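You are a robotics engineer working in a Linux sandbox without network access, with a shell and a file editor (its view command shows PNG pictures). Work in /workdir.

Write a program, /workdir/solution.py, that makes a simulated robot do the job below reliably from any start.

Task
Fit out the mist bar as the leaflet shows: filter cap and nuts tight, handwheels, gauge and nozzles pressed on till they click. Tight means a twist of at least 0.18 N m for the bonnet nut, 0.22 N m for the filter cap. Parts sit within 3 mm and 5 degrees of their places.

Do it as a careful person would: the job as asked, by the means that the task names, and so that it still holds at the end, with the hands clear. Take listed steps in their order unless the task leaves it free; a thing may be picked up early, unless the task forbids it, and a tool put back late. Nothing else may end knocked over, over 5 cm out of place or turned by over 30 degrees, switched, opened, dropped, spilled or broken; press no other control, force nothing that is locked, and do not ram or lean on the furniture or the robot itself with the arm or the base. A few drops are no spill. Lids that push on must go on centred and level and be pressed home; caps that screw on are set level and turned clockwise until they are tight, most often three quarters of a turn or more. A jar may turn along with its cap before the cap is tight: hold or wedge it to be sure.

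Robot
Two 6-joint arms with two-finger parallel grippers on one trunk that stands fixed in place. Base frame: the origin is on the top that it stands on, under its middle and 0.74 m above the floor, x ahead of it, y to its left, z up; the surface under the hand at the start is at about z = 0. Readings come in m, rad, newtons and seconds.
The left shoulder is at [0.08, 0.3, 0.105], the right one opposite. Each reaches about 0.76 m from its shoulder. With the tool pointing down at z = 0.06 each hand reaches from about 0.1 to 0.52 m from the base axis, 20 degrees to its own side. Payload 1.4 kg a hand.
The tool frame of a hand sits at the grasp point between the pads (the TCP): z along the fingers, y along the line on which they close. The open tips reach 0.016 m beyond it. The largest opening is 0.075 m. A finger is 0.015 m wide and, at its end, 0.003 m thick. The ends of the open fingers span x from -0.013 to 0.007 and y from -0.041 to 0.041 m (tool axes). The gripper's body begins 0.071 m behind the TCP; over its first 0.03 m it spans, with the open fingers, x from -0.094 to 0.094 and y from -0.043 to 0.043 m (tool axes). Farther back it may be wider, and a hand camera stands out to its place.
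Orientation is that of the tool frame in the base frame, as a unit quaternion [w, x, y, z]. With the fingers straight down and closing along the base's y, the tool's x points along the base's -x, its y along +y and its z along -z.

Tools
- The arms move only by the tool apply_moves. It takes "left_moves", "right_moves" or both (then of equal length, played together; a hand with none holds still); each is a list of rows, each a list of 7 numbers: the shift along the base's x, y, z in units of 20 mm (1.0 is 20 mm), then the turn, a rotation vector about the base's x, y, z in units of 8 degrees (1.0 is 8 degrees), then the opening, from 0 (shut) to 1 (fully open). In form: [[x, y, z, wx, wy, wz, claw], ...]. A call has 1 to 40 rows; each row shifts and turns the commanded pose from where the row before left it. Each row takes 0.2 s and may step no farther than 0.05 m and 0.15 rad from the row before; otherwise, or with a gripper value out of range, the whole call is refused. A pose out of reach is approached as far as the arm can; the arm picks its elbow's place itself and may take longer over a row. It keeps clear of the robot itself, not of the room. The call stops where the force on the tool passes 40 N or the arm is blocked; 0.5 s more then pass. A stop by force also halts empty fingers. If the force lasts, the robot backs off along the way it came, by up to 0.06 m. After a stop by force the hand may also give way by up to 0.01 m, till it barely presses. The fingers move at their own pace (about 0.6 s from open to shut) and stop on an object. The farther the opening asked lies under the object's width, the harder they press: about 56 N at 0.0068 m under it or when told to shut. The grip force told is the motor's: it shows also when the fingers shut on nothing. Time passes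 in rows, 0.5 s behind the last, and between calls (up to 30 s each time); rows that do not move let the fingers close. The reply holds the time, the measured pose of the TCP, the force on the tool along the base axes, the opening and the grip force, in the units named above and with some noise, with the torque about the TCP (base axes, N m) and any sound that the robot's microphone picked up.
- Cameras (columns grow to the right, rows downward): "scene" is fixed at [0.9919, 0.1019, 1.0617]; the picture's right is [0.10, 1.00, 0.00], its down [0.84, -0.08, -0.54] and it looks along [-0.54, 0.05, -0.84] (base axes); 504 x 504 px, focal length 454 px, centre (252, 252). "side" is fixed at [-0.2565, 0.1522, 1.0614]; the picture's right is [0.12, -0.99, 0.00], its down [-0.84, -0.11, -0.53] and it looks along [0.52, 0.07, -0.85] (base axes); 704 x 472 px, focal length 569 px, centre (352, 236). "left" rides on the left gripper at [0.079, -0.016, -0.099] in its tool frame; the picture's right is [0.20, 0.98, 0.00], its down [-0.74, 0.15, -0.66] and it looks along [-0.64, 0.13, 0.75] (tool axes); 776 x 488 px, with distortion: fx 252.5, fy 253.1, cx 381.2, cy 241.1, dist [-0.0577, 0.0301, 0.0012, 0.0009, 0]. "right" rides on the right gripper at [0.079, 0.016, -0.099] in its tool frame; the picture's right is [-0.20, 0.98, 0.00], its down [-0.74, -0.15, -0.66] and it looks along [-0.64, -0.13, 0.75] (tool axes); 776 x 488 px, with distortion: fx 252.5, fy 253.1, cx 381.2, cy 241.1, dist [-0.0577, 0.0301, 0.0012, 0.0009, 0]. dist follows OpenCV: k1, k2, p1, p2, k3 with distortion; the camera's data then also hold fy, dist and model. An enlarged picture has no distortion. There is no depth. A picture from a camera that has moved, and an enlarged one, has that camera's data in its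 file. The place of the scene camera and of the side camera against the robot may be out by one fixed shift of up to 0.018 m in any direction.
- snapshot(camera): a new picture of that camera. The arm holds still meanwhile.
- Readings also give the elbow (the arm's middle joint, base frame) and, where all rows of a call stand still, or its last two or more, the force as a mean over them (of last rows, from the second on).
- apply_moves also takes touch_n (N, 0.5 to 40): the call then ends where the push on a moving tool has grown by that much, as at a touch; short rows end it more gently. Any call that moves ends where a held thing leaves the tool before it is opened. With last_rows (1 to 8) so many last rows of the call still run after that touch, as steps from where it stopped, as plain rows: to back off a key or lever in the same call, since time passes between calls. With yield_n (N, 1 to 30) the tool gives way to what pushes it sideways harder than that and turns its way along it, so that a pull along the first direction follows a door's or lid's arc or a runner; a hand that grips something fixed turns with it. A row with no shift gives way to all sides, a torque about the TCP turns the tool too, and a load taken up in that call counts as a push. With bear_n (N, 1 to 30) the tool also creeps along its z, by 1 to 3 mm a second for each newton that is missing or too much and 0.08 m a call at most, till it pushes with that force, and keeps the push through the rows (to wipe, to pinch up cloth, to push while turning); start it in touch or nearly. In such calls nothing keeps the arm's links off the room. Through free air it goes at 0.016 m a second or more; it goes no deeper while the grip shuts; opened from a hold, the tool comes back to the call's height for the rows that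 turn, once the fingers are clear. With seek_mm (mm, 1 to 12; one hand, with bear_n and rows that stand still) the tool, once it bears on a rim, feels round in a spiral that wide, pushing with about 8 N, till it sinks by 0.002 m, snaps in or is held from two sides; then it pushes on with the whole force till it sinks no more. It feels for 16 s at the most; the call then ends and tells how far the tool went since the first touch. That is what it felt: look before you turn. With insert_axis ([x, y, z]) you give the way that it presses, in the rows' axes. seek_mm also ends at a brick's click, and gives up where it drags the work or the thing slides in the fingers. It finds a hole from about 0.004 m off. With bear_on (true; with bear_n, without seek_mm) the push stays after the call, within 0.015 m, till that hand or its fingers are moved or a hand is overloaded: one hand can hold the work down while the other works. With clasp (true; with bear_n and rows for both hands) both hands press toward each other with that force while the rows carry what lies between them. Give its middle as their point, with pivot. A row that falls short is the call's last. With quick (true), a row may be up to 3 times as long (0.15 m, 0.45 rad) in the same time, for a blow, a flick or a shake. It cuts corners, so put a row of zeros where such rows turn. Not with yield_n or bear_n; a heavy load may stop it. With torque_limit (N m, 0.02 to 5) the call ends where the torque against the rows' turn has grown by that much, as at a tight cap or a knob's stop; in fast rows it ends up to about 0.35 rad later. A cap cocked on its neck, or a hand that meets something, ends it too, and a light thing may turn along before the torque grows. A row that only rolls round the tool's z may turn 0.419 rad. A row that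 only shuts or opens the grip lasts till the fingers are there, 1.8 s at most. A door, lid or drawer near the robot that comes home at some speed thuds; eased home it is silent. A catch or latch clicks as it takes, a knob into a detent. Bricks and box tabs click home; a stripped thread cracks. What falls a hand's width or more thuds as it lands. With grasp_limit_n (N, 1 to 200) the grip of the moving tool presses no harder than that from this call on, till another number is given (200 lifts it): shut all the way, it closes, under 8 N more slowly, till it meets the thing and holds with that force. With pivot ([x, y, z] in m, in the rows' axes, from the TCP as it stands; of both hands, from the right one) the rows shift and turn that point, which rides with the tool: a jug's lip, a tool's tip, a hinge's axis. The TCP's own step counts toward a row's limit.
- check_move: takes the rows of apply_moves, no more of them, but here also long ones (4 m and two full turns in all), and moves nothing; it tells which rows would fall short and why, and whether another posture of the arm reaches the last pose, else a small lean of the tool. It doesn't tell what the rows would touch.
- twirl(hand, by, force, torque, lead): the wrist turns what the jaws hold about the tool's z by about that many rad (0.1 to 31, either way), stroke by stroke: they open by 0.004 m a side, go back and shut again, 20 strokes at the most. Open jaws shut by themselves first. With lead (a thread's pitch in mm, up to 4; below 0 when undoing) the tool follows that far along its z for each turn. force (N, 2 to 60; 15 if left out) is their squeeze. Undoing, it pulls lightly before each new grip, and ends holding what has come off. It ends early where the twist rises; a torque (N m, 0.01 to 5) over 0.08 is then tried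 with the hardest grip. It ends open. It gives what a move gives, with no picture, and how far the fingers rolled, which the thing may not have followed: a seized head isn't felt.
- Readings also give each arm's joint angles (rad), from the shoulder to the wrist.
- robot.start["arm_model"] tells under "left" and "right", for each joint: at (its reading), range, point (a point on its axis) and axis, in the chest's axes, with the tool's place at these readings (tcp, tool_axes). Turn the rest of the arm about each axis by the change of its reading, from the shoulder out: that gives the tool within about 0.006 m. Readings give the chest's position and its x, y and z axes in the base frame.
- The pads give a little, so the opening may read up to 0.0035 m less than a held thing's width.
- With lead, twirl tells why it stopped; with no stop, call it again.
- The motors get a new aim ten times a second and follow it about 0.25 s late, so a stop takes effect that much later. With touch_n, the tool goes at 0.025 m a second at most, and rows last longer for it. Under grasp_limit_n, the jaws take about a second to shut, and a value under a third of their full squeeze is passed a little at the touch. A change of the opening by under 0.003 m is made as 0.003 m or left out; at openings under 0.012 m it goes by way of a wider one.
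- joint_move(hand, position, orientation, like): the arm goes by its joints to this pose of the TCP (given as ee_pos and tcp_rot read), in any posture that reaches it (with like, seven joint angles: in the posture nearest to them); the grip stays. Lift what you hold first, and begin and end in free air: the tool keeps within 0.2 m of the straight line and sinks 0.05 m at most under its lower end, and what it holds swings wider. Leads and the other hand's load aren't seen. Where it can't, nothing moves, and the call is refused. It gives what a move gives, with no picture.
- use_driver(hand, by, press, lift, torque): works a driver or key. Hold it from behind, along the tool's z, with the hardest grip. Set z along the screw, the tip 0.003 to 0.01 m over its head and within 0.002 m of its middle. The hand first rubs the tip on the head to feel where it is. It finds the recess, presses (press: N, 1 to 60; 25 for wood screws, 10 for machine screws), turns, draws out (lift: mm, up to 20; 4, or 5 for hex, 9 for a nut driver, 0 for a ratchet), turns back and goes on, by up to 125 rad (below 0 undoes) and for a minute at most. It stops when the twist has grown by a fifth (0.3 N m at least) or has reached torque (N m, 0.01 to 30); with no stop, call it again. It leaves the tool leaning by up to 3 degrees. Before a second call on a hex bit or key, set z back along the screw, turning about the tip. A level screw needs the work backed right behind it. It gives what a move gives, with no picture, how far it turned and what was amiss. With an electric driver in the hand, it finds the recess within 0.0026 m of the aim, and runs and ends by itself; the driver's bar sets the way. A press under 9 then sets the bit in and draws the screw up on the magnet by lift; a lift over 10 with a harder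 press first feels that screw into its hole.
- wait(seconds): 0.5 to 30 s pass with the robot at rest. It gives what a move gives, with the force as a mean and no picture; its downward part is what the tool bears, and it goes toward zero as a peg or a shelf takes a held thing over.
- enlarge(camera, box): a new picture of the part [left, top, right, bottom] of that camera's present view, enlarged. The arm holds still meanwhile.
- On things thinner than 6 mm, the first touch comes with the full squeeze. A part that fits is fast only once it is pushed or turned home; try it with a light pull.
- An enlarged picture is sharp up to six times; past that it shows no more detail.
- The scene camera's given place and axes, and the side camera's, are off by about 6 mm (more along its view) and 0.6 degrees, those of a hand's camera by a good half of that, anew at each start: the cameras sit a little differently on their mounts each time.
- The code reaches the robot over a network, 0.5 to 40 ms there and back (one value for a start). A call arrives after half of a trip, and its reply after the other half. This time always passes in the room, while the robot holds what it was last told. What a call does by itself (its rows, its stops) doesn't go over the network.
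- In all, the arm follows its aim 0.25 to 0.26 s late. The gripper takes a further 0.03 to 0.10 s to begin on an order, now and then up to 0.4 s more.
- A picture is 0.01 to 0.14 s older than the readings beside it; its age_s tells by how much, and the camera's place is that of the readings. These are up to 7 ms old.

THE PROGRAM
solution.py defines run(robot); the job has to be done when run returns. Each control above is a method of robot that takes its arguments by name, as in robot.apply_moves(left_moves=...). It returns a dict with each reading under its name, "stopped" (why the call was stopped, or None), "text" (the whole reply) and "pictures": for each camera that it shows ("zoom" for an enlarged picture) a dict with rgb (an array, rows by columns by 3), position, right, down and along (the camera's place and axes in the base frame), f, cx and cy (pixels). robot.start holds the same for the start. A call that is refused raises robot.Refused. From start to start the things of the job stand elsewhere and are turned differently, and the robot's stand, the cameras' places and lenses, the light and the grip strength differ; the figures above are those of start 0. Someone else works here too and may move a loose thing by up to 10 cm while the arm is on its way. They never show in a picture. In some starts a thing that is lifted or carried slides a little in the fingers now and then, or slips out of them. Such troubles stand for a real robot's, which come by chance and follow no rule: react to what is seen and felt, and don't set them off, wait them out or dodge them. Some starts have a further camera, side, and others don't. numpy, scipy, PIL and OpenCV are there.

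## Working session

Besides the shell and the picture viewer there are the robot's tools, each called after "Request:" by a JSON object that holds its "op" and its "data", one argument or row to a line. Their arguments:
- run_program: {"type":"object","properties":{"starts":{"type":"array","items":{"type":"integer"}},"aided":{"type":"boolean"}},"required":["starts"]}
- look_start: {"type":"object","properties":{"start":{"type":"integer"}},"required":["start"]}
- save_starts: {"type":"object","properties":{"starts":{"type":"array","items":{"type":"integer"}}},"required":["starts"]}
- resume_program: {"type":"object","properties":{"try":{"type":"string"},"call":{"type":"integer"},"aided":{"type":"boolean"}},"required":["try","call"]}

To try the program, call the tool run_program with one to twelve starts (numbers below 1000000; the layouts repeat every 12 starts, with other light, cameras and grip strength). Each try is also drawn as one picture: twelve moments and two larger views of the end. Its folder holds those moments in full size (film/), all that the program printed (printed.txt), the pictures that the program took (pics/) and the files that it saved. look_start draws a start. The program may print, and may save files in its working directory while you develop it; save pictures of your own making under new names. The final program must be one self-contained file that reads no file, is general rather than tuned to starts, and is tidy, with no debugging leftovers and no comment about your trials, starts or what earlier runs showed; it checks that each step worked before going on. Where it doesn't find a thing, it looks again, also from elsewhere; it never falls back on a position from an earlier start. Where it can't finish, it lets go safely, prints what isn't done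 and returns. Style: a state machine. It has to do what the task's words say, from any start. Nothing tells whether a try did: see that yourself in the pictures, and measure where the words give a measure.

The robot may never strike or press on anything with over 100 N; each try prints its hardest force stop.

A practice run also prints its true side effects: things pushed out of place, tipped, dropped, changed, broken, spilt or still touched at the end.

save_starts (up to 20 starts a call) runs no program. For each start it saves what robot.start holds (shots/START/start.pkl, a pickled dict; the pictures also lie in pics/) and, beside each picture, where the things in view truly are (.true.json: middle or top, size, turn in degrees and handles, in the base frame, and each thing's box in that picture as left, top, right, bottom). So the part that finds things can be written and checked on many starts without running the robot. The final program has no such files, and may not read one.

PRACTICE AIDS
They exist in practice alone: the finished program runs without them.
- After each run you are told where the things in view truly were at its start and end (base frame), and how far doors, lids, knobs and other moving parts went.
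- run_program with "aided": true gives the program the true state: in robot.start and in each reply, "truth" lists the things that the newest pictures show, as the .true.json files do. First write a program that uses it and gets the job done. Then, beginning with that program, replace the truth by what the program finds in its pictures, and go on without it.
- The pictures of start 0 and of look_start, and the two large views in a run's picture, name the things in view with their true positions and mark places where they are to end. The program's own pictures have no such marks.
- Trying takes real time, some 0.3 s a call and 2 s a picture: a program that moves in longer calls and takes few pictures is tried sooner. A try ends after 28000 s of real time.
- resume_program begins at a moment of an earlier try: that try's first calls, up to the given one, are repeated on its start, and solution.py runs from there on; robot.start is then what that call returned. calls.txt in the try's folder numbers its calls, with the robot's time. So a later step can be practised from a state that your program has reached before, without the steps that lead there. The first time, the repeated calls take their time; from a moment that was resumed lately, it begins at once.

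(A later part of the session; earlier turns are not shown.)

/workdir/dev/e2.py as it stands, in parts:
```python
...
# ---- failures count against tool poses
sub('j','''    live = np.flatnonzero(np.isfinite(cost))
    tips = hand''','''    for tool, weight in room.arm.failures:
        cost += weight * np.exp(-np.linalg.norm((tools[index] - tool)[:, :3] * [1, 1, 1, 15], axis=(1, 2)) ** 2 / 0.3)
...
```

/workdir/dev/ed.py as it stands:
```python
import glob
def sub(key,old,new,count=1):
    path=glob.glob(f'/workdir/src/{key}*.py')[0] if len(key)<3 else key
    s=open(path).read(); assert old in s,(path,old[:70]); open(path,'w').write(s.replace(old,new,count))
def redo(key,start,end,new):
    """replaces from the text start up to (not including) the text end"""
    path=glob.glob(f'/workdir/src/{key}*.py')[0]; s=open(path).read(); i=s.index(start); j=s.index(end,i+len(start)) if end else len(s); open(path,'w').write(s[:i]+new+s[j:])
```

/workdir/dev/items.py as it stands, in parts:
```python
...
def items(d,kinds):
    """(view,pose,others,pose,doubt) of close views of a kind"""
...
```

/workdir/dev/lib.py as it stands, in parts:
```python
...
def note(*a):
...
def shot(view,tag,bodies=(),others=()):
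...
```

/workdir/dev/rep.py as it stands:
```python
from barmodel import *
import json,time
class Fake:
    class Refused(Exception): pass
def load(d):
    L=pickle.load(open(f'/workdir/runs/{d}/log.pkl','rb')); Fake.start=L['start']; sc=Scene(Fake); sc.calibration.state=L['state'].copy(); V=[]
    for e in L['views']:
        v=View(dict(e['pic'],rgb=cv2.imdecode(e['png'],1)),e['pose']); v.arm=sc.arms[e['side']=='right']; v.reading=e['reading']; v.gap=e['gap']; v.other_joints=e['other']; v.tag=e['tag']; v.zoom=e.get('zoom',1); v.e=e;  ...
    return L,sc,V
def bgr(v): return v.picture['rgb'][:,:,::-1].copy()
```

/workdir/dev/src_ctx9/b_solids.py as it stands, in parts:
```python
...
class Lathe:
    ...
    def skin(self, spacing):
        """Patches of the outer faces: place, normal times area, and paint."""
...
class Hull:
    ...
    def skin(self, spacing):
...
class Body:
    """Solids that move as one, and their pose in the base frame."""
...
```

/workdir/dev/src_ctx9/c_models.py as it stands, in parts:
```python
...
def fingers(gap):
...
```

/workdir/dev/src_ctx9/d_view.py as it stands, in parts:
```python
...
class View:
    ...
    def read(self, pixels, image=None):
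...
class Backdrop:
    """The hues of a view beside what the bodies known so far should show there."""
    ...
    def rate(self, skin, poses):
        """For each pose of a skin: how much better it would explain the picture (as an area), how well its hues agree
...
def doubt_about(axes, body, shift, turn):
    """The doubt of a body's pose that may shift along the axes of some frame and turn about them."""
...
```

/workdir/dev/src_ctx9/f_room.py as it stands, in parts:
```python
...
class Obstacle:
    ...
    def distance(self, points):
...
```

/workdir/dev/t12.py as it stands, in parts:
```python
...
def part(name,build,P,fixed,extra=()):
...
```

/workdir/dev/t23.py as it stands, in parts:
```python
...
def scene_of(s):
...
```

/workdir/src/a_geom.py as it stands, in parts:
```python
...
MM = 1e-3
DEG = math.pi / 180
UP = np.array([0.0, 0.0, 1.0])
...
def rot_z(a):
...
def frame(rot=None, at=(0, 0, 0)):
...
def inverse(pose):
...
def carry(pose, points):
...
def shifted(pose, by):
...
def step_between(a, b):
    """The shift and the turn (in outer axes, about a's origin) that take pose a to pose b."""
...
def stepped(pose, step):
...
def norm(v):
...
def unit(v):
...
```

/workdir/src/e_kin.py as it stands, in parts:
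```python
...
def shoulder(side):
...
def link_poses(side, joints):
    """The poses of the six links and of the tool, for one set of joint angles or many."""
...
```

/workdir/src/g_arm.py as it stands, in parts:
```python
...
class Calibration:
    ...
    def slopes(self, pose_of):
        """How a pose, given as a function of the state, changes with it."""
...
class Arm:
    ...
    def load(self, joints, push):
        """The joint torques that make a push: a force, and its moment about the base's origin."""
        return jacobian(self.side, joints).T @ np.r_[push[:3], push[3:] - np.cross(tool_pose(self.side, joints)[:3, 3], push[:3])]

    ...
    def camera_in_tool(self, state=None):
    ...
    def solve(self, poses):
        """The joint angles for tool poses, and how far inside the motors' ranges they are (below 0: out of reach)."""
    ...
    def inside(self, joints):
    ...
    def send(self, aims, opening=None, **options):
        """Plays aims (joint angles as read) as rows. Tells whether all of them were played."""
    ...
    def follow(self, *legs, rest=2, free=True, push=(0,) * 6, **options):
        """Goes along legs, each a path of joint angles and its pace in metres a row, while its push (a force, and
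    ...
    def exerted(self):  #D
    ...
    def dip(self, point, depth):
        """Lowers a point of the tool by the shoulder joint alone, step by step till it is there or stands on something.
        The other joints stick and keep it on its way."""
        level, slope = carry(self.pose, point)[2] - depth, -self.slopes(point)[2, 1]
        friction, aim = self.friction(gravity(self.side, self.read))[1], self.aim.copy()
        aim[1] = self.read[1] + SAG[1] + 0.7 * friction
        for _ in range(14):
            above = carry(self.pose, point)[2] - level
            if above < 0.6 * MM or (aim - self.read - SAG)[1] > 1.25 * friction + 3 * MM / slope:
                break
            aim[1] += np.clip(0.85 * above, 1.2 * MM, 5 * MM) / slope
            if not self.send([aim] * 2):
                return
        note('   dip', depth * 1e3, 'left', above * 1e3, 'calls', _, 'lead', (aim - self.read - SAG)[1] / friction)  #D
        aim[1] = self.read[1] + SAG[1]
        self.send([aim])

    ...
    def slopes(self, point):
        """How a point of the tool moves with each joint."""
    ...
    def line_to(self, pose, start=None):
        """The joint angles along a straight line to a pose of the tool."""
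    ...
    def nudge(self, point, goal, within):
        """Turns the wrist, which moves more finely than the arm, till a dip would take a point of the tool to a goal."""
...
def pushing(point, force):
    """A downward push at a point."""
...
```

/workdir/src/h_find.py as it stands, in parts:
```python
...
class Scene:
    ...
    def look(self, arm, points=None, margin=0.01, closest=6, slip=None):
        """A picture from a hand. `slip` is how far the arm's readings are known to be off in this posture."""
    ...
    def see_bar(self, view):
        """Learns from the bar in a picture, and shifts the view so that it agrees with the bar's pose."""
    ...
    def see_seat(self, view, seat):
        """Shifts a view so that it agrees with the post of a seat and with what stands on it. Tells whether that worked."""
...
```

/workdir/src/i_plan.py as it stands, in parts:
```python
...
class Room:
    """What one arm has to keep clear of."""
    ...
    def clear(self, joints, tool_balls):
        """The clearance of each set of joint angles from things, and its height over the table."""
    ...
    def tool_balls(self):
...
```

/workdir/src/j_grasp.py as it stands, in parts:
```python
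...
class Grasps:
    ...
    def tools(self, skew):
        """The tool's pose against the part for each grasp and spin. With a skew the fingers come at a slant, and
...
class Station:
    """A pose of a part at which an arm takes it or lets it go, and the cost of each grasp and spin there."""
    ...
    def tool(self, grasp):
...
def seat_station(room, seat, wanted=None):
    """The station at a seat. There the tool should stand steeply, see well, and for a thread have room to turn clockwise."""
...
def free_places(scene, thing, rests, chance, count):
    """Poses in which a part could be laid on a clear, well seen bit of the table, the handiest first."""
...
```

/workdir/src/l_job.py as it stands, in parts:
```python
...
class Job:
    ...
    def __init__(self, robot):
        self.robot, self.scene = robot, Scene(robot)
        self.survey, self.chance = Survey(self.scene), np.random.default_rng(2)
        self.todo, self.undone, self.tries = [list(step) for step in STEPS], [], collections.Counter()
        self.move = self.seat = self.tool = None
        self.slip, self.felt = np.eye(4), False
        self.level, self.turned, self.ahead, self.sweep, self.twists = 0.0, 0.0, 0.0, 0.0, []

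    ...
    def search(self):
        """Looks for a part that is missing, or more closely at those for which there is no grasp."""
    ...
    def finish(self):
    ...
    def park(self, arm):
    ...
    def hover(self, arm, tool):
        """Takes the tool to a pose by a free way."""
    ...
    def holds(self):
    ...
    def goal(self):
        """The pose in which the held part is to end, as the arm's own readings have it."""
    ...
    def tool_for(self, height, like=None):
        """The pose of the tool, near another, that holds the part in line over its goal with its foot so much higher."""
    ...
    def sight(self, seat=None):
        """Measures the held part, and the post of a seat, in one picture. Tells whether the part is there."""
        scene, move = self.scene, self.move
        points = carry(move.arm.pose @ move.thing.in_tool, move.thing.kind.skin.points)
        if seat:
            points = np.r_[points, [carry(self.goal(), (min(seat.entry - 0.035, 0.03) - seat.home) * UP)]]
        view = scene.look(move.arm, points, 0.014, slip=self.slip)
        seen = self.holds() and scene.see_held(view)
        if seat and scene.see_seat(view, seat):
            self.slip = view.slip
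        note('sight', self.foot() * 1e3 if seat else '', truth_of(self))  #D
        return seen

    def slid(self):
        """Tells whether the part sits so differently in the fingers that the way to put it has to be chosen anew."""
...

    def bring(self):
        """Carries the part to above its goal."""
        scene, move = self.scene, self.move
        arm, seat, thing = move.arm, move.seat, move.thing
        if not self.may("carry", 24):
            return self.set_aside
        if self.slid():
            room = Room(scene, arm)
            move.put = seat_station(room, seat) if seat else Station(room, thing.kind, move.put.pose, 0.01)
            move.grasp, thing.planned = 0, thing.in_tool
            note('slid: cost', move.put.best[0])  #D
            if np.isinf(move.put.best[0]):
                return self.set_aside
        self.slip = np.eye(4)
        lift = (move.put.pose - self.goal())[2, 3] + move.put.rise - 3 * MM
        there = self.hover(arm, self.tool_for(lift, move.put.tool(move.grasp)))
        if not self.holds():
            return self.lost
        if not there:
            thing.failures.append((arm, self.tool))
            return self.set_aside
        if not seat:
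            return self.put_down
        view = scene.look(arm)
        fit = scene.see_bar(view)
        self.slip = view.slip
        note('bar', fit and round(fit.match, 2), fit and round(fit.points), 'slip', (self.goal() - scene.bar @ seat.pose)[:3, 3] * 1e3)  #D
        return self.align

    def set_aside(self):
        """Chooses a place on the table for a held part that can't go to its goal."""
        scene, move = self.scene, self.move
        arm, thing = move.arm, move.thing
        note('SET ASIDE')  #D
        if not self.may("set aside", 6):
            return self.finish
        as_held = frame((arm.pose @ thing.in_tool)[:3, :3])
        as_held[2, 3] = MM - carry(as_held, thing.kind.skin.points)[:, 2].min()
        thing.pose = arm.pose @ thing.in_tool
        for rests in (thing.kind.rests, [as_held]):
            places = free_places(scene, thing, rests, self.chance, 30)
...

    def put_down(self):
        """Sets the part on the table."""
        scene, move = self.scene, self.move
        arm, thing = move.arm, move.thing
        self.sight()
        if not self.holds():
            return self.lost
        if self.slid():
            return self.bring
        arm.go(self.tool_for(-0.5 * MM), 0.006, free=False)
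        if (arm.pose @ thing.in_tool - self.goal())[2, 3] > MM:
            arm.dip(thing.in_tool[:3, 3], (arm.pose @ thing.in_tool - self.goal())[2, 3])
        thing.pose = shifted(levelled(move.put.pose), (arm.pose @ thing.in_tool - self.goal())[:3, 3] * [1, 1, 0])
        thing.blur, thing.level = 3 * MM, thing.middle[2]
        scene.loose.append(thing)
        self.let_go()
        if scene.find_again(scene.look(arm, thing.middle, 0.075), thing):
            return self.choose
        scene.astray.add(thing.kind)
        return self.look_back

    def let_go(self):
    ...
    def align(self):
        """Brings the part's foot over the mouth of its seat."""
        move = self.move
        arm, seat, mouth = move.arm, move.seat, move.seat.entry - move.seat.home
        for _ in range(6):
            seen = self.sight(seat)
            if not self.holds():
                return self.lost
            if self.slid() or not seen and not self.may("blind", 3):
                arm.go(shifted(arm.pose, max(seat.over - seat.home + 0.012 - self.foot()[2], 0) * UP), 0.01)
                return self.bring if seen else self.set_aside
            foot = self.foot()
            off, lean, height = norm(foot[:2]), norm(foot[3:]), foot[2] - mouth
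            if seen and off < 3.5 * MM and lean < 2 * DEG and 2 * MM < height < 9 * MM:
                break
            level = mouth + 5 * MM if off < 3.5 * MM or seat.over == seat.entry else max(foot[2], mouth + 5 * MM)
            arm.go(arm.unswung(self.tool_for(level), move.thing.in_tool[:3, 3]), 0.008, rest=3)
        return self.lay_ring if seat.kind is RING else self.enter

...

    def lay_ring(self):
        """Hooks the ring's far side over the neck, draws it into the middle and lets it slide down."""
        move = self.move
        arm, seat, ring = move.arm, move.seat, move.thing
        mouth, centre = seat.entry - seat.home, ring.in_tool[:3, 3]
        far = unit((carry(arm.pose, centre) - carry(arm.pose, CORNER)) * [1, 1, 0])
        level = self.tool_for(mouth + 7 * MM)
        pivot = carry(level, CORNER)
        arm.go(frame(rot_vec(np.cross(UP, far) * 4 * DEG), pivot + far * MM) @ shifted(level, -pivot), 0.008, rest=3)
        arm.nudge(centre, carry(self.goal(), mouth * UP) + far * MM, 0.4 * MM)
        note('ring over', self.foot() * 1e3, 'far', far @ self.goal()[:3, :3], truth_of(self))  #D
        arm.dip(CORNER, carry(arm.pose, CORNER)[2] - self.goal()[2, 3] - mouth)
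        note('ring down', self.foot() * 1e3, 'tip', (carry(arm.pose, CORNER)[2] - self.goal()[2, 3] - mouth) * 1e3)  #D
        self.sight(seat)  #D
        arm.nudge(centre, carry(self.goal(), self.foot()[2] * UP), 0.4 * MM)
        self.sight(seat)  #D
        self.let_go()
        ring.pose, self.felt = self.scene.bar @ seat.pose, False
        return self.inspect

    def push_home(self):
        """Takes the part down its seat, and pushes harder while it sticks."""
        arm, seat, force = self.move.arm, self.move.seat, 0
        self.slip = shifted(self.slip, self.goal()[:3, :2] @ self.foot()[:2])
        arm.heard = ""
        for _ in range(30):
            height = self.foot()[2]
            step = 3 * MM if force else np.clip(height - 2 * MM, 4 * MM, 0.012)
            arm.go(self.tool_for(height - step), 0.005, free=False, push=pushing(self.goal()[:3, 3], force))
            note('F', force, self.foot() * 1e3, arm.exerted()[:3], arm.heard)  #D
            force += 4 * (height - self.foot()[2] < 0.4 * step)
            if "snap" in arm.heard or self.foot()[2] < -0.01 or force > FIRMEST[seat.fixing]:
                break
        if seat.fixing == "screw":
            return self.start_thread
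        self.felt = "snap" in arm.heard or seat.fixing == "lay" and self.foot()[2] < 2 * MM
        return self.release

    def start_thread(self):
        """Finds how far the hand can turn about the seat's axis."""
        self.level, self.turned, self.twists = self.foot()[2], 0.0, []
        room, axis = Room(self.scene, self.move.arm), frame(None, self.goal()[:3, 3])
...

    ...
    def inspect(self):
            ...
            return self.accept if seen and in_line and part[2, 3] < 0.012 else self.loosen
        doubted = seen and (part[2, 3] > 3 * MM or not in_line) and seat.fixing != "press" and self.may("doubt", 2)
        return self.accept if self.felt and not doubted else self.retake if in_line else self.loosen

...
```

```bash
cd /workdir/runs && awk '$1>=1145 && $1<=1247' 036_start0/log.txt | grep "dipped\|pushed\|sight \[\|seat 0\|nudged\|INSP" | sed 's/ t[0-9]* / /; s/  */ /g; s/\[ /[/g; s/yaw.*//' | cut -c1-110 | head -64; echo; for s in 0 1 4 6; do echo $s $(grep -c dipped 036_start$s/log.txt) $(grep -c pushed 036_start$s/log.txt) $(grep -c INSPECT 036_start$s/log.txt); done
```

```text
1147 seat 0.78 109 [-0.8 0.7 0.1]
1147 sight [0.6 0.5 30.5 2.2 1.6] TRUE [-0. 2.] z[64. 144.] 
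1149 seat 0.78 98 [1. -0.4 -1.4]
1149 sight [-2.2 2.4 24. 3.8 -0.5] TRUE [-2. 4.] z[57. 137.] 
1151 seat 0.82 118 [-0.4 -0.5 -0.1]
1151 sight [-1.4 3.7 24. 6.5 -5.7] TRUE [-2. 5.] z[57. 137.] 
1153 seat 0.76 110 [-0.1 0.2 -0.2]
1153 sight [-1.2 3.1 24.1 9. -8.5] TRUE [-2. 5.] z[57. 137.] 
1155 seat 0.79 118 [-0. 0.1 -0. ]
1155 sight [-2.9 6.7 30.2 18.6 -25.5] TRUE [-3. 8.] z[63. 144.] 
1157 seat 0.76 118 [-0.2 0.4 -0. ]
1157 sight [-2.2 5.2 29. 17.9 -23.7] TRUE [-2. 7.] z[62. 142.] 
1163 nudged [-3.5 5.5 85.4 42.7 -67.2]
1167 dipped [-3.7 6. 74.6 32.5 -44.5] depth -60.2
1168 pushed [-0.5 -1.2 54.8 9.6 6.6] depth -40.4
1169 seat 0.81 101 [0.7 0.4 0.3]
1169 sight [-1.5 -1.7 54.4 12.2 10.8] TRUE [-2. 2.] z[87. 168.] 
1171 seat 0.76 101 [0.6 -0.2 -0.2]
1171 sight [-2.6 -0.7 20. 16.2 8.2] TRUE [-3. 2.] z[53. 133.] 
1174 nudged [-0. 4.1 16.7 3.5 -7.4]
1178 dipped [-0.5 4.1 16.4 3.6 -7.4] depth -1.99
1179 pushed [-0.3 3.9 16.2 7.9 -16.9] depth -1.84
1180 seat 0.74 91 [0.2 -0.5 -1.1]
1180 sight [-0.5 4.1 17.4 5.8 -15.8] TRUE [-1. 6.] z[50. 130.] 
1182 seat 0.73 99 [-0.6 0.9 1.7]
1182 sight [-0.1 2.9 17.1 6.8 -12.3] TRUE [-2. 5.] z[50. 130.] 
1185 nudged [-1.6 1.7 17.1 12.4 -8.1]
1189 dipped [-1.6 1.2 16. 11.3 -5.3] depth -1.62
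1190 pushed [-1.5 0.9 15.7 15.3 -15.2] depth -1.33
1191 seat 0.72 86 [0.8 -0.8 -1.5]
1191 sight [-2.4 1.7 17.2 15. -15.2] TRUE [-2. 3.] z[50. 130.] 
1193 seat 0.75 100 [-0.5 0.8 1.3]
1193 sight [-1.2 -0.7 17.1 13.1 -6.1] TRUE [-2. 2.] z[50. 130.] 
1195 nudged [-2.2 3.9 17.5 14.6 -20.9]
1199 dipped [-2.1 3.6 16.3 13.5 -18.4] depth -1.88
1200 pushed [-1.8 3.3 16.1 14.7 -25. ] depth -1.71
1201 seat 0.74 89 [0.3 -0.8 -1.4]
1201 sight [-2.1 4. 17.6 13.9 -25.6] TRUE [-3. 5.] z[50. 130.] 
1228 seat 0.79 97 [-0.6 0.3 -1.1]
1228 sight [-0.2 0.1 24.7 -2.8 -3.9] TRUE [-2. 2.] z[58. 138.] 
1230 seat 0.81 100 [0.7 -0.1 -0.8]
1230 sight [-1.2 2.2 21.4 -2.6 -12.3] TRUE [-2. 4.] z[54. 135.] 
1231 nudged [1. -0.1 20.9 -10.9 -5.2]
1237 dipped [1.6 -1.2 12.1 -18.8 12.4] depth 2.27
1238 pushed [1.5 -1. 8.4 -18. 10.8] depth 5.99
1247 seat 0.81 90 [-1.5 1. 1.1]
1247 INSPECT blue nozzle felt True seen True [0.4 -0.3 0.2] [-0.5 0.1] TRUE [0. 2.] z[35. 115.] 

0 31 15 19
1 19 5 17
4 18 3 21
6 5 4 2
```

```bash
cd /workdir/dev && cat > t60.py <<'E'
import re,sys,collections,numpy as np
home={'filter screen':40.2,'sealing ring':66.2,'filter cap':72,'cartridge':40.5,'bonnet nut':57,'handwheel':88.8,'gauge':40.5,'blue nozzle':35.3,'orange nozzle':35.3}
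for run in sys.argv[1:]:
    E=collections.defaultdict(list); kind=None
    for l in open(f'/workdir/runs/{run}/log.txt'):
        m=re.search(r'MOVE (.*?) \[',l)
        if m: kind=m.group(1)
        m=re.search(r'sight \[(.*?)\] TRUE \[(.*?)\] z\[(.*?)\]',l)
        if m:
            f=[float(x) for x in m.group(1).split()]; z=float(m.group(3).split()[0]); E[kind].append(f[2]+home[kind]-z)
    print(run,{k.split()[-1]+k[0]:(round(np.mean(v),1),round(np.std(v),1),len(v)) for k,v in E.items()})
E
python t60.py 036_start0 036_start1 036_start4 036_start6 | sed 's/np.float64//g'
```

```text
036_start0 {'screenf': ((0.4), (0.8), 2), 'rings': ((-0.7), (3.4), 9), 'cartridgec': ((1.1), (0.4), 7), 'nutb': ((-1.1), (0.7), 19), 'handwheelh': ((-0.0), (0.7), 13), 'nozzleb': ((0.9), (1.7), 29), 'nozzleo': ((-5.6), (0.9), 3)}
036_start1 {'screenf': ((-0.5), (0.0), 1), 'rings': ((3.9), (1.7), 4), 'cartridgec': ((1.1), (1.1), 5), 'nutb': ((-1.2), (0.7), 9), 'handwheelh': ((0.5), (0.4), 5), 'nozzleo': ((1.4), (0.6), 16), 'nozzleb': ((0.5), (0.0), 1)}
036_start4 {'screenf': ((-0.1), (0.1), 2), 'rings': ((1.5), (0.9), 4), 'cartridgec': ((0.9), (0.9), 5), 'nutb': ((-0.3), (0.7), 8), 'handwheelh': ((0.0), (0.4), 4), 'nozzleb': ((0.8), (0.2), 2), 'nozzleo': ((1.5), (0.8), 4)}
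036_start6 {'screenf': ((-0.2), (0.1), 2), 'rings': ((1.7), (2.2), 16)}
```

```bash
cd /workdir/dev && cat > t61.py <<'E'
import re,sys
for run in sys.argv[1:]:
    kind=None; seq=[]
    for l in open(f'/workdir/runs/{run}/log.txt'):
        m=re.search(r'MOVE (.*?) \[.*tilt (\S+)',l)
        if m: kind=m.group(1)+' '+m.group(2)
        m=re.search(r' F (\d+) \[(.*?)\]',l)
        if m: f=[float(x) for x in m.group(2).split()]; seq.append('%s:%.0f'%(m.group(1),f[2])+('!' if 'snap' in l else '')); lat=(f[0]**2+f[1]**2)**.5
        elif seq and '> ' in l: print(kind,' '.join(seq),'lat %.1f'%lat); seq=[]
E
python t61.py 036_start1 036_start4 | grep -v "^bonnet" | cut -c1-130
```

```text
filter screen 15 0:34 0:25 0:16 0:6 0:6 4:2 4:-0 4:-1 8:0 12:1 lat 0.9
cartridge 0 0:16 4:15 8:8 8:4 8:2 8:2 12:2 lat 2.2
cartridge 0 0:0 4:1 8:1 12:2 lat 0.5
cartridge 7.5 0:15 4:13 4:11 4:10 8:3 8:1 8:1 12:1 lat 1.1
cartridge 37.5 0:14 0:7 0:6 4:2 4:1 8:1 12:-3 12:-3 lat 1.7
handwheel 0 0:1 0:1 4:2 8:2 12:1! lat 1.5
handwheel 0 0:2 0:1 4:1 8:2 12:2 16:1! lat 1.6
handwheel 0 0:5 4:2 4:2 8:2 12:1 16:1! lat 2.5
gauge 0 0:3 0:3 4:4 8:4 12:4 16:3! lat 2.0
blue nozzle -67.5 0:10 4:12 8:9 8:8 12:9 16:6! lat 0.8
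orange nozzle 52.5 0:10 4:11 8:7 8:6 8:6 12:6 16:4! lat 2.9
blue nozzle 52.5 0:9 4:6 4:6 8:5 12:1 12:-1 12:-3! lat 0.7
orange nozzle 52.5 0:3 0:-0 0:-3 0:-4 4:-8 4:-10 lat 3.1
orange nozzle 52.5 0:10 4:8 4:7 8:7 12:5 12:3 12:2 16:-1! lat 1.3
filter screen 22.5 0:36 4:32 4:26 4:18 4:10 4:2 4:-0 4:-0 8:-1 12:0 lat 2.1
filter cap 22.5 0:6 4:7 lat 1.9
filter cap 22.5 0:6 4:6 lat 0.3
filter cap 22.5 0:6 4:6 lat 0.8
cartridge 7.5 0:19 4:19 8:15 8:9 8:4 8:2 8:1 12:2 lat 0.7
cartridge 0 0:14 0:9 0:9 4:6 4:4 4:2 4:2 8:1 12:1 lat 2.6
cartridge 15 0:18 4:19 8:14 8:10 8:5 8:2 8:1 12:0 lat 0.8
cartridge 37.5 0:16 4:15 8:8 8:1 8:-1 8:-1 12:-1 lat 1.3
handwheel 0 0:1 0:1 4:1 8:0 12:-0! lat 1.4
handwheel 0 0:1 0:1 4:1 8:1 12:0 16:-1! lat 1.3
handwheel 0 0:2 4:1 8:1 12:0! lat 1.1
handwheel 15 0:2 0:1 4:1 8:0 12:0 16:-0! lat 1.0
gauge 22.5 0:4 0:3 4:2 8:1 8:1 12:0! lat 0.4
blue nozzle 52.5 0:10 4:8 4:6 4:6 8:5 12:3 12:3 16:-2! lat 3.5
orange nozzle 22.5 0:8 4:9 8:8 12:7 16:3! lat 0.8
orange nozzle 52.5 0:9 4:7 4:6 4:5 8:5 12:3 12:3 16:-1! lat 4.3
```

```bash
cd /workdir/dev && cat > e3.py <<'E'
from ed import *
# ---- dip notices a wrist that gives way
redo('g','        level, slope = carry(self.pose, point)[2] - depth','''        note('   dip\'''','''        top, first, slope = carry(self.pose, point)[2], self.joints[1], -self.slopes(point)[2, 1]
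        friction, aim = self.friction(gravity(self.side, self.read))[1], self.aim.copy()
        aim[1] = self.read[1] + SAG[1] + 0.7 * friction
        for _ in range(16):
            sunk = top - carry(self.pose, point)[2]
            wrist_gave, shoulder_lags = (self.joints[1] - first) * slope - sunk, ((aim - self.read - SAG)[1] - 1.25 * friction) * slope
            if depth - sunk < 0.6 * MM or wrist_gave > 1.3 * MM or shoulder_lags > 3 * MM:
                break
            aim[1] += np.clip(0.85 * (depth - sunk), 1.2 * MM, 3 * MM) / slope
            if not self.send([aim] * 2):
                return
''')
sub('g',"'left', above * 1e3,","'left', (depth - sunk) * 1e3, 'gave', wrist_gave * 1e3,")
redo('g','    def load(self, joints, push):','    @property','')
sub('g','self.load(self.read, self.push)','torques_for(self.side, self.read, self.push)')
sub('g','self.load(goal, ','torques_for(self.side, goal, ')
sub('e','def gravity(side','''def torques_for(side, joints, push):
    """The joint torques that make a push: a force, and its moment about the base's origin."""
    return np.stack([((push[3:] - np.cross(pose[..., :3, 3], push[:3])) * pose[..., :3, axis]).sum(-1)
                     for pose, axis in zip(link_poses(side, joints), AXES)], -1)


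def gravity(side''')
# ---- seats
sub('j','twin.in_tool, twin.pinch, twin.tilt = in_tool[None], np.zeros((1, 3)), np.zeros(1)','twin.in_tool, twin.pinch, twin.tilt = in_tool[None], np.zeros((1, 3)), np.arccos(-in_tool[2:3, 2].clip(-1, 1))')
sub('j','''    if live.any():
        station.costs[live] += sight''','''    if live.any() and seat.fixing == "press":
        joints = room.arm.solve(station.tools[live])[0]
        strained = joints + torques_for(room.side, joints, pushing(pose[:3, 3], 24)) / STIFFNESS
        station.costs[live] += 30 * np.maximum(0.03 - room.arm.inside(strained), 0)
        station.costs += 24 * np.maximum(np.abs(station.grasps.tilt[:, None]) - 45 * DEG, 0)
    if live.any():
        station.costs[live] += sight''')
sub('j','''        self.grasp = np.argmin(costs)
''','''        self.grasp, self.parallax = np.argmin(costs), np.zeros(3)
''')
# ---- held part: wider search
redo('h','        pose = tool @ held.in_tool\n','    def see_fitted','''        pose, pinch = tool @ held.in_tool, tool @ frame(None, (0, 0, 0.009))
        fits = [Fit(view, Body(held.solids, pose), others, doubt_about(pinch, pose, np.array([1.5, 0.5, 1.5]) * MM, np.array([1, 4, 1]) * DEG), 3 * MM)]
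        if fits[0].match < 0.6:
            doubt = doubt_about(pinch, pose, np.array([6, 0.7, 6]) * MM, np.array([15, 14, 6] if held.kind is RING else [2, 14, 2]) * DEG)
            fits += [Fit(view, Body(held.solids, pose), others, doubt, 4 * MM, guess) for guess in Backdrop(view, others).likely(held.kind.skin, pose, doubt)]
        fit = max(fits, key=lambda fit: (fit.match + 0.06 * (fit is fits[0])) * fit.points ** 0.3)
        note('held', fits.index(fit) + 1, round(fit.match, 2), round(fit.points), step_between(held.in_tool, inverse(tool) @ fit.pose) * 1e3)  #D
        shot(view, 'held', [Body(held.solids, fit.pose)], others)  #D
        if fit.match > 0.45 and fit.points > 15:
            held.in_tool = inverse(tool) @ fit.pose
        return fit.match > 0.45 and fit.points > 15

''')
sub('d','    def spots(self','''    def likely(self, skin, pose, doubt):
        """A few poses, within the doubt about one, that explain the picture well."""
        chance, area, firmness = np.random.default_rng(0), self.area(skin, pose), np.linalg.inv(doubt)

        def best(steps, count):
            gain = self.rate(skin, np.array([stepped(pose, step) for step in steps]))[0]
            return steps[np.argsort(0.01 * area * (steps @ firmness * steps).sum(1) - gain)[:count]]

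        steps = best(chance.multivariate_normal(np.zeros(6), doubt, 300), 3)
        return [stepped(pose, best(chance.multivariate_normal(step, doubt / 12, 80), 1)[0]) for step in steps]

    def spots(self''')
# ---- job
redo('l','    def may(self','    # -----','''    def may(self, what, most, within=None):
        """Counts a try at something for the present seat, or within one move, and tells whether it is still allowed."""
        self.tries[within or self.seat, what] += 1
        return self.tries[within or self.seat, what] <= most

''')
redo('l','    def finish(self):','        left = self.undone','''    def finish(self):
        if self.move and self.move.arm.held:
            self.leave()
        for arm in self.scene.arms:
            self.park(arm)
''')
sub('l','return self.slip @ self.scene.bar @ move.seat.pose if move.seat','return shifted(self.slip @ self.scene.bar @ move.seat.pose, move.parallax) if move.seat')
sub('l','''        if seat and scene.see_seat(view, seat):
            self.slip = view.slip
        note('sight\'''','''        if seat and scene.see_seat(view, seat):
            self.slip, self.placed = view.slip, True
        note('sight\'''')
sub('l','self.slip, self.felt = np.eye(4), False','self.slip, self.placed, self.felt = np.eye(4), False, False')
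redo('l','    def bring(self):','    def put_down','''    def bring(self):
        """Carries the part to above its goal."""
        scene, move = self.scene, self.move
        arm, seat = move.arm, move.seat
        if self.slid():
            return self.rethink
        self.slip, self.placed, move.parallax = np.eye(4), False, np.zeros(3)
        lift = (move.put.pose - self.goal())[2, 3] + move.put.rise - 3 * MM
        there = self.hover(arm, self.tool_for(lift, move.put.tool(move.grasp)))
        if not self.holds():
            return self.lost
        if not there:
            return self.baulk
        if not seat:
            return self.put_down
        view = scene.look(arm)
        fit = scene.see_bar(view)
        self.slip = view.slip
        note('bar', fit and round(fit.match, 2), fit and round(fit.points), 'slip', (self.goal() - scene.bar @ seat.pose)[:3, 3] * 1e3)  #D
        return self.align

    def baulk(self):
        """Counts it against the way in which the hand stands at the goal that the part couldn't be put there."""
        note('BAULK')  #D
        self.move.arm.failures.append((self.move.put.tool(self.move.grasp), 5))
        return self.rethink

    def rethink(self):
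        """Chooses anew how the hand is to stand at the goal, for the part as it now sits in the fingers."""
        move = self.move
        arm, seat, thing, room = move.arm, move.seat, move.thing, Room(self.scene, move.arm)
        bearable = move.put.best[move.grasp] + 8
        if seat and norm(self.foot()[:2]) < 0.03 and self.foot()[2] < seat.over - seat.home + 8 * MM:
            arm.go(shifted(arm.pose, (seat.over - seat.home + 0.012 - self.foot()[2]) * UP), 0.01, free=False)
        move.put = seat_station(room, seat) if seat else Station(room, thing.kind, move.put.pose, 0.01)
        move.grasp, thing.planned = 0, thing.in_tool
        note('rethink: cost', move.put.best[0], bearable)  #D
        return self.bring if move.put.best[0] < bearable and self.may("rethink", 4, move) else self.set_aside

    def set_aside(self):
        """Chooses a place on the table for a held part that can't go to its goal."""
        scene, move = self.scene, self.move
        arm, thing = move.arm, move.thing
        note('SET ASIDE')  #D
        as_held = frame((arm.pose @ thing.in_tool)[:3, :3])
        as_held[2, 3] = MM - carry(as_held, thing.kind.skin.points)[:, 2].min()
        thing.pose = arm.pose @ thing.in_tool
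        for rests in (thing.kind.rests, [as_held]) * self.may("set aside", 3, move):
            stations = [Station(Room(scene, arm), thing.kind, pose, 0.01) for pose, _ in free_places(scene, thing, rests, self.chance, 30)]
            if any(np.isfinite(station.best[0]) for station in stations):
                move.put = min(stations, key=lambda station: station.best[0])
                move.seat, move.grasp, thing.planned = None, 0, thing.in_tool
                self.tries[move, "rethink"] = 2
                return self.bring
        return self.leave

    def leave(self):
        """Lowers a part for which there is no good place down to whatever is under it, and lets it go."""
        arm, thing = self.move.arm, self.move.thing
        note('LEAVE')  #D
        room, path = Room(self.scene, arm), arm.line_to(shifted(arm.pose, -arm.pose[2, 3] * UP))
        free = np.minimum(np.minimum(*room.clear(path, room.tool_balls())), arm.inside(path)) > 0
        arm.follow((np.r_[[arm.joints], path[np.cumprod(free) > 0]], SLOW), free=False)
        thing.pose, self.slip = arm.pose @ thing.in_tool, np.eye(4)
        self.let_go()
        return self.loosen

''')
sub('l','''        if self.slid():
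            return self.bring
        arm.go(self.tool_for(-0.5''','''        if self.slid():
            return self.rethink
        arm.go(self.tool_for(-0.5''')
redo('l','''            if self.slid() or not seen and not self.may("blind", 3):''','            foot = self.foot()','''            if self.slid():
                return self.rethink
            if not seen and not self.may("part unseen", 2, move):
                return self.baulk
''')
redo('l','        return self.lay_ring if seat.kind is RING else self.enter','    def lay_ring','''        else:
            if not self.may("out of line", 1, move) or off > 6 * MM:
                return self.baulk
        if not self.placed and self.may("seat unseen", 4):
            return self.baulk
        return self.lay_ring if seat.kind is RING else self.enter

    def enter(self):
        """Aims the foot finely and lowers it into the mouth."""
        move = self.move
        arm, seat, foot = move.arm, move.seat, move.thing.in_tool[:3, 3]
        mouth, misses = seat.entry - seat.home, self.tries[move, "miss"]
        aside = 1.5 * MM * (misses > 1) * rot_z(2.4 * misses)[0]
        arm.nudge(foot, carry(self.goal(), (mouth - MM) * UP + aside), 0.5 * MM)
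        note('nudged', self.foot() * 1e3)  #D
        arm.dip(foot, self.foot()[2] - mouth + 5.5 * MM)
        note('dipped', self.foot() * 1e3, 'depth', (mouth - self.foot()[2]) * 1e3)  #D
        if self.foot()[2] > mouth - 2.6 * MM:
            arm.go(shifted(arm.pose, -2.5 * MM * UP), 0.004, free=False, push=pushing(carry(arm.pose, foot), 4))
            note('pushed', self.foot() * 1e3, 'depth', (mouth - self.foot()[2]) * 1e3)  #D
        return self.push_home if self.foot()[2] < mouth - 2.6 * MM and norm(self.foot()[:2]) < 5 * MM else self.back_off

    def back_off(self):
        """Lifts a part that has missed the mouth. As its foot stood on the rim, what it seemed to be higher or lower
        than that tells by how much the camera misjudges its distance."""
        move = self.move
        arm, seat, mouth = move.arm, move.seat, move.seat.entry - move.seat.home
        if self.sight(seat) and abs(self.foot()[2] - mouth) < 4.5 * MM:
            line = unit(carry(arm.pose, move.thing.in_tool[:3, 3]) - (arm.pose @ arm.camera_in_tool())[:3, 3])
            move.parallax += line * (self.foot()[2] - mouth + 0.5 * MM) / min(line[2], -0.6)
            note('parallax', move.parallax * 1e3, self.foot() * 1e3)  #D
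        arm.go(shifted(arm.pose, (mouth + 7 * MM - self.foot()[2]) * UP), 0.006, free=False)
        return self.align if self.may("miss", 4, move) else self.baulk

''')
redo('l','            arm.go(self.tool_for(height - step)','    def start_thread','''            played = arm.go(self.tool_for(height - step), 0.005, free=False, push=pushing(self.goal()[:3, 3], force))
            note('F', force, self.foot() * 1e3, arm.exerted()[:3], arm.heard)  #D
            force += 4 * (height - self.foot()[2] < 0.4 * step)
            astray = not played or self.foot()[2] < -0.01 or norm(self.foot()[:2]) > 7 * MM
            if "snap" in arm.heard or astray or force > FIRMEST[seat.fixing]:
                break
        self.felt = "snap" in arm.heard or seat.fixing != "press" and not astray and self.foot()[2] < (2 if seat.fixing == "lay" else 10) * MM
        if not self.felt:
            arm.follow(free=False)
            if self.sight(seat) and (norm(self.foot()[:2]) > 4 * MM or self.foot()[2] > seat.entry - seat.home - 2 * MM):
                return self.back_off
        return self.start_thread if seat.fixing == "screw" else self.release

''')
E
python e3.py && python -c "import lib" && grep -n "def stepped" -A5 ../src/a_geom.py && grep -h "thread" ../runs/036_start[014]/log.txt | grep -v "> " | awk '{printf "%s ", $4}'
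```

```text
64:def stepped(pose, step):
65-    return frame(rot_vec(step[3:]) @ pose[:3, :3], pose[:3, 3] + step[:3])
66-
67-
68-def norm(v):
69-    return float(np.linalg.norm(v))
8.74 5.07 4.14 3.43 3.99 4.39 3.5 5.13 7.06 6.31 6.33 5.01 3.65 4.88 4.13 
```

```bash
cd /workdir/dev && cat > e4.py <<'E'
from ed import *
sub('l','''        doubted = seen and''','''        self.felt |= seat.fixing == "lay" and seen and part[2, 3] < 1.5 * MM
        doubted = seen and''')
E
python e4.py; cd ../runs; for d in 033_start* 036_start*; do echo -n "$d: "; tail -1 $d/log.txt; done; ls -ld --time-style=full-iso 033_start1[2-9] 033_start2? | awk '{print $7,$9}' | cut -c1-8,19-40 | tr '\n' ' '; for d in 033_start12 033_start15 033_start16 033_start19 033_start20 033_start23; do stat -c '%y' $d/c0000* | cut -c12-19; done; cat ../dev/t45.py | cut -c1-220; cat ../dev/t23.py | cut -c1-200
```

```text
033_start12: 60 t166 real 234 robot 125 cpu 31
033_start13: 57 t145 real 207 robot 109 cpu 29
033_start14: 58 t149 real 222 robot 114 cpu 36
033_start15: 54 t149 real 227 robot 117 cpu 33
033_start16: 55 t144 real 232 robot 117 cpu 30
033_start17: 56 t146 real 232 robot 115 cpu 33
033_start18: 55 t133 real 224 robot 110 cpu 31
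033_start19: 57 t151 real 226 robot 117 cpu 32
033_start20: 54 t158 real 234 robot 122 cpu 31
033_start21: 58 t160 real 248 robot 126 cpu 33
033_start22: 56 t148 real 224 robot 117 cpu 30
033_start23: 57 t152 real 228 robot 122 cpu 33
036_start0: 1478 t2771 real 2298 robot 2155 cpu 131
036_start1: 1187 t2154 real 1633 robot 1499 cpu 121
036_start4: 1131 t2290 real 1880 robot 1769 cpu 101
036_start6: 312 t500 real 442 robot 391 cpu 40
18:01:06 033_start12 17:59:58 033_start13 18:00:12 033_start14 18:01:00 033_start15 18:00:43 033_start16 18:00:40 033_start17 18:00:34 033_start18 18:00:59 033_start19 18:00:27 033_start20 18:01:00 033_start21 18:00:16 033_start22 18:01:01 033_start23 17:57:06
17:57:06
17:56:45
17:57:06
17:56:25
17:57:06
"""for each far thing: best cost by skew, with all things / without other parts"""
from t23 import *
for s in map(int,sys.argv[1:]):
    sc=scene_of(s); order=[st[0].kind for st in STEPS]+[ORANGE]
    for t in list(sc.loose):
        r=[norm((t.middle-shoulder(sd))[:2]) for sd in SIDES]
        if t.kind not in PARTS or min(r)<(.6 if t.lying else .66): continue
        arm=sc.arms[int(np.argmin(r))]; rank=lambda k:order.index(BLUE if k is ORANGE else k)
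        gone=[o for o in sc.loose if o.kind in PARTS and o is not t and (rank(o.kind)<rank(t.kind) or rank(o.kind)==rank(t.kind) and norm(o.middle-shoulder(arm.side))<norm(t.middle-shoulder(arm.side)))]
        line=f'{s} {t.kind.name[-6:]} {min(r):.3f}'
        for tag,out in (('',gone),(' bare',[o for o in sc.loose if o.kind in PARTS and o is not t])):
            res=[]
            for skew in ((0,15,25,35,45,55) if t.kind is RING else (0,12,-12,24,-24,36,-36,48,-48,60,-60)):
                S=Station(Room(sc,arm,out+[t]*(skew==0 or t.kind is RING)),t.kind,t.pose,.013 if skew==0 else .010+abs(skew)*.7*MM,skew=skew*DEG); c=S.best+S.grasps.cost; g=np.argmin(c)
                if np.isfinite(c[g]): res.append(f'{skew}:{c[g]:.0f}(t{S.grasps.tilt[g]/DEG:.0f} h{S.grasps.pinch[g,2]*1e3:.0f} e{-math.asin(S.tool(g)[2,2])/DEG:.0f} i{math.asin(S.tool(g)[2,1])/DEG:.0f})')
            line+=tag+' '+' '.join(res)+' |'
            if res: break
        print(line)
"""Direct pick->seat feasibility on the saved scenes."""
import os; os.environ['OMP_NUM_THREADS']=os.environ['OPENBLAS_NUM_THREADS']='1'
from rep import *
import ckpt
def scene_of(s):
    sc=ckpt.load(f'/workdir/dev/scene{s}.pkl',Fake); sc.floor=0
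    for a in sc.arms: a.read=PARKED.copy()
    for k in FIXTURES+PARTS:
        for t in sorted(sc.all_of(k),key=lambda t:-t.sightings)[k.count:]: sc.loose.remove(t)
    return sc
if __name__=='__main__':
  t0=time.time(); print({k.name:len(grasps_of(k).cost) for k in PARTS},round(time.time()-t0,1))
  for s in map(int,sys.argv[1:]):
    sc=scene_of(s); t0=time.time(); line=[]
    for step in STEPS:
        for seat in step:
            opts=[]
            for arm in sc.arms:
                S=seat_station(Room(sc,arm),seat)
                for t in sc.all_of(seat.kind):
                    if np.isfinite(S.best).any():
                        P=Station(Room(sc,arm,[t]),t.kind,t.pose,.012,wanted=np.isfinite(S.best)); c=P.best+S.best+P.grasps.cost; g=np.argmin(c); opts.append((c[g],arm.side[0],P.grasps.tilt[g]/DEG,t,P
            if not opts: line.append(seat.kind.name[-6:]+' none'); continue
            c,a,tilt,t,pc,scost=min(opts,key=lambda o:o[0]); line.append(f'{seat.kind.name[-5:]} {a} {tilt:.0f} {pc:.0f}+{scost:.0f}' if np.isfinite(c) else f'{seat.kind.name[-5:]} X{np.round(t.middle
            sc.loose.remove(t); sc.fitted.append(Thing(seat.kind,seat.pose))
    print(s,round(time.time()-t0),' | '.join(line))
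```

```bash
cd /workdir/dev && cat > t23fix.py <<'E'
from ed import *
sub('/workdir/dev/t23.py',"for a in sc.arms: a.read=PARKED.copy()","for a in sc.arms: a.read=PARKED.copy(); a.failures=[]; a.push=np.zeros(6)\n    for t in sc.loose: t.solids=t.kind.solids; t.absences=0")
E
python t23fix.py; (timeout 500 python t45.py 0 1 2 3 4 5 > /tmp/a.txt &) ; timeout 500 python t45.py 6 7 8 9 10 11 > /tmp/b.txt; sleep 3; cat /tmp/a.txt /tmp/b.txt | cut -c1-260; cat t46.py | cut -c1-200
```

```text
0 gauge 0.708 0:1(t60 h36 e30 i0) 12:2(t60 h41 e29 i12) -12:0(t60 h36 e29 i-12) 24:3(t60 h41 e27 i24) -24:1(t60 h32 e27 i-24) 36:4(t52 h36 e30 i36) -36:3(t60 h36 e24 i-36) 48:9(t-7 h36 e42 i48) -48:9(t-7 h36 e42 i-48) |
0 g ring 0.687 0:4(t57 h3 e33 i-0) 15:1(t51 h3 e37 i15) 25:1(t45 h3 e40 i25) 35:2(t45 h3 e35 i35) 45:3(t45 h3 e30 i45) 55:4(t45 h3 e24 i55) |
2 g ring 0.727 35:2(t51 h3 e31 i-35) 45:3(t45 h3 e30 i45) 55:4(t45 h3 e24 i-55) |
3 nozzle 0.693 -48:3(t-30 h65 e39 i5) |
4 nozzle 0.636 0:5(t-45 h65 e47 i-10) 12:5(t-38 h65 e42 i-9) -12:3(t-52 h65 e52 i-10) 24:8(t-60 h38 e55 i-34) -24:5(t75 h65 e64 i26) 36:8(t-60 h62 e61 i-29) -36:6(t-45 h69 e53 i6) 48:8(t-38 h62 e60 i-28) -48:3(t-45 h69 e54 i4) 60:10(t-60 h65 e64 i-20) -60:5(t-
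5 nozzle 0.629 0:6(t90 h38 e60 i30) 12:6(t-82 h69 e61 i-29) -12:7(t90 h65 e60 i29) 24:6(t-75 h69 e64 i-26) -24:7(t-45 h65 e42 i-10) 36:8(t-82 h38 e64 i-22) -36:3(t-38 h65 e40 i-2) -48:1(t-45 h65 e47 i-2) -60:1(t-38 h65 e47 i3) |
5 tridge 0.763 48:8(t75 h50 e10 i48) |
5 tridge 0.723 12:2(t68 h50 e22 i12) 24:2(t68 h50 e20 i24) 36:3(t60 h50 e24 i36) 48:5(t45 h50 e28 i48) -48:7(t45 h44 e28 i-48) 60:8(t7 h57 e30 i60) -60:8(t-7 h57 e30 i-60) |
5 nozzle 0.685 -12:4(t-38 h62 e40 i-1) 36:11(t-30 h65 e43 i-14) |
7 er cap 0.698  | bare  |
7 g ring 0.698  | bare  |
8 nozzle 0.665 36:12(t142 h45 e41 i10) 48:15(t142 h45 e43 i9) |
8 nozzle 0.612 60:9(t-7 h65 e56 i-23) |
9 g ring 0.741 25:5(t63 h3 e24 i-25) 35:3(t57 h3 e26 i-35) 45:3(t45 h3 e30 i45) 55:4(t45 h3 e24 i55) |
10 tridge 0.696 0:2(t60 h44 e30 i-0) 12:2(t60 h50 e29 i12) -12:0(t60 h44 e29 i-12) 24:2(t60 h44 e27 i24) -24:3(t60 h50 e27 i-24) 36:2(t52 h44 e29 i36) -36:4(t45 h50 e35 i-36) 48:3(t22 h44 e38 i48) -48:3(t7 h44 e42 i-48) 60:5(t15 h44 e29 i60) -60:5(t0 h44 e30 i
11 tridge 0.739 24:2(t68 h50 e20 i24) 36:2(t68 h44 e18 i36) 48:4(t68 h44 e15 i48) -48:8(t52 h50 e24 i-48) 60:7(t22 h50 e27 i60) -60:6(t30 h44 e26 i-60) |
from t23 import *
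from topview import top
ims=[]
for s,c in ((5,(.7,-.28)),(7,(.68,.35)),(8,None),(3,(.5,-.7))):
    sc=scene_of(s)
    if c is None:
        ts=[t for t in sc.loose if t.kind in(BLUE,ORANGE) and norm(t.middle-shoulder('right'))>.6]; c=np.mean([t.middle for t in ts],0); print([(t.middle,t.pose[:3,2]) for t in ts])
    ims.append(top(sc,c,.22,400))
cv2.imwrite('/workdir/v/m.png',np.vstack([np.hstack(ims[:2]),np.hstack(ims[2:])]))
```

```bash
cd /workdir && python - <<'E'
import cv2,numpy as np,json,glob
ims=[]
for s in (7,8,5,3):
    im=cv2.imread(glob.glob(f'shots/{s}/pics/*scene.png')[0]); ims.append(cv2.resize(im[60:440,30:490],None,fx=1.5,fy=1.5,interpolation=cv2.INTER_CUBIC))
cv2.imwrite('v/m.png',np.vstack([np.hstack(ims[:2]),np.hstack(ims[2:])]))
E
cd dev; python - <<'E'
from t23 import *
for s in (7,8):
    sc=scene_of(s); print(s,'bar',sc.calibration.state[:3].round(3))
    for t in sc.loose:
        r=[norm((t.middle-shoulder(sd))[:2]) for sd in SIDES]
        if min(r)>.55 or t.kind in RACKS: print('  ',t.kind.name,(t.middle*1e3).round(),'inbar',(carry(inverse(sc.bar),t.middle)*1e3).round(),np.round(r,3),t.pose[:3,2].round(2) if t.kind in PARTS else t.pose[:2,0].round(2))
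E
```

```text
7 bar [ 0.464  0.258 -2.353]
   big rack [238. -64.  11.] inbar [388.  67.  11.] [0.406 0.295] [0.7  0.71]
   leaflet [587.  63. 135.] inbar [ 51. 225. 135.] [0.578 0.64 ] [-0.75 -0.67]
   filter screen [611. 433.  31.] inbar [-228.  -18.   31.] [0.567 0.917] [ 0. -0.  1.]
   filter cap [723. 518.  19.] inbar [-367.    0.   19.] [0.698 1.053] [0. 0. 1.]
   ring rack [769. 386.  17.] inbar [-306.  126.   17.] [0.714 0.986] [-0.5  -0.86]
   gauge [542. 615.  23.] inbar [-308. -197.   23.] [0.576 1.034] [0. 0. 1.]
   sealing ring [755. 356.  31.] inbar [-275.  137.   31.] [0.698 0.956] [-0. -0. -1.]
8 bar [ 0.349 -0.293 -1.586]
   big rack [ 408. -680.   10.] inbar [386.  64.  10.] [1.04  0.515] [-0.  1.]
   orange nozzle [ 573. -723.    9.] inbar [427. 231.   9.] [1.145 0.665] [ 0.99 -0.14  0.04]
   bonnet nut [ 559. -620.    8.] inbar [324. 215.   8.] [1.046 0.592] [ 0. -0.  1.]
   cartridge [ 434. -812.   29.] inbar [517.  93.  29.] [1.173 0.634] [0. 0. 1.]
   orange nozzle [ 485. -740.    9.] inbar [445. 143.   9.] [1.124 0.612] [0.12 0.99 0.05]
   gauge [628.  76.  23.] inbar [-373.  273.   23.] [0.61  0.681] [ 0. -0.  1.]
```

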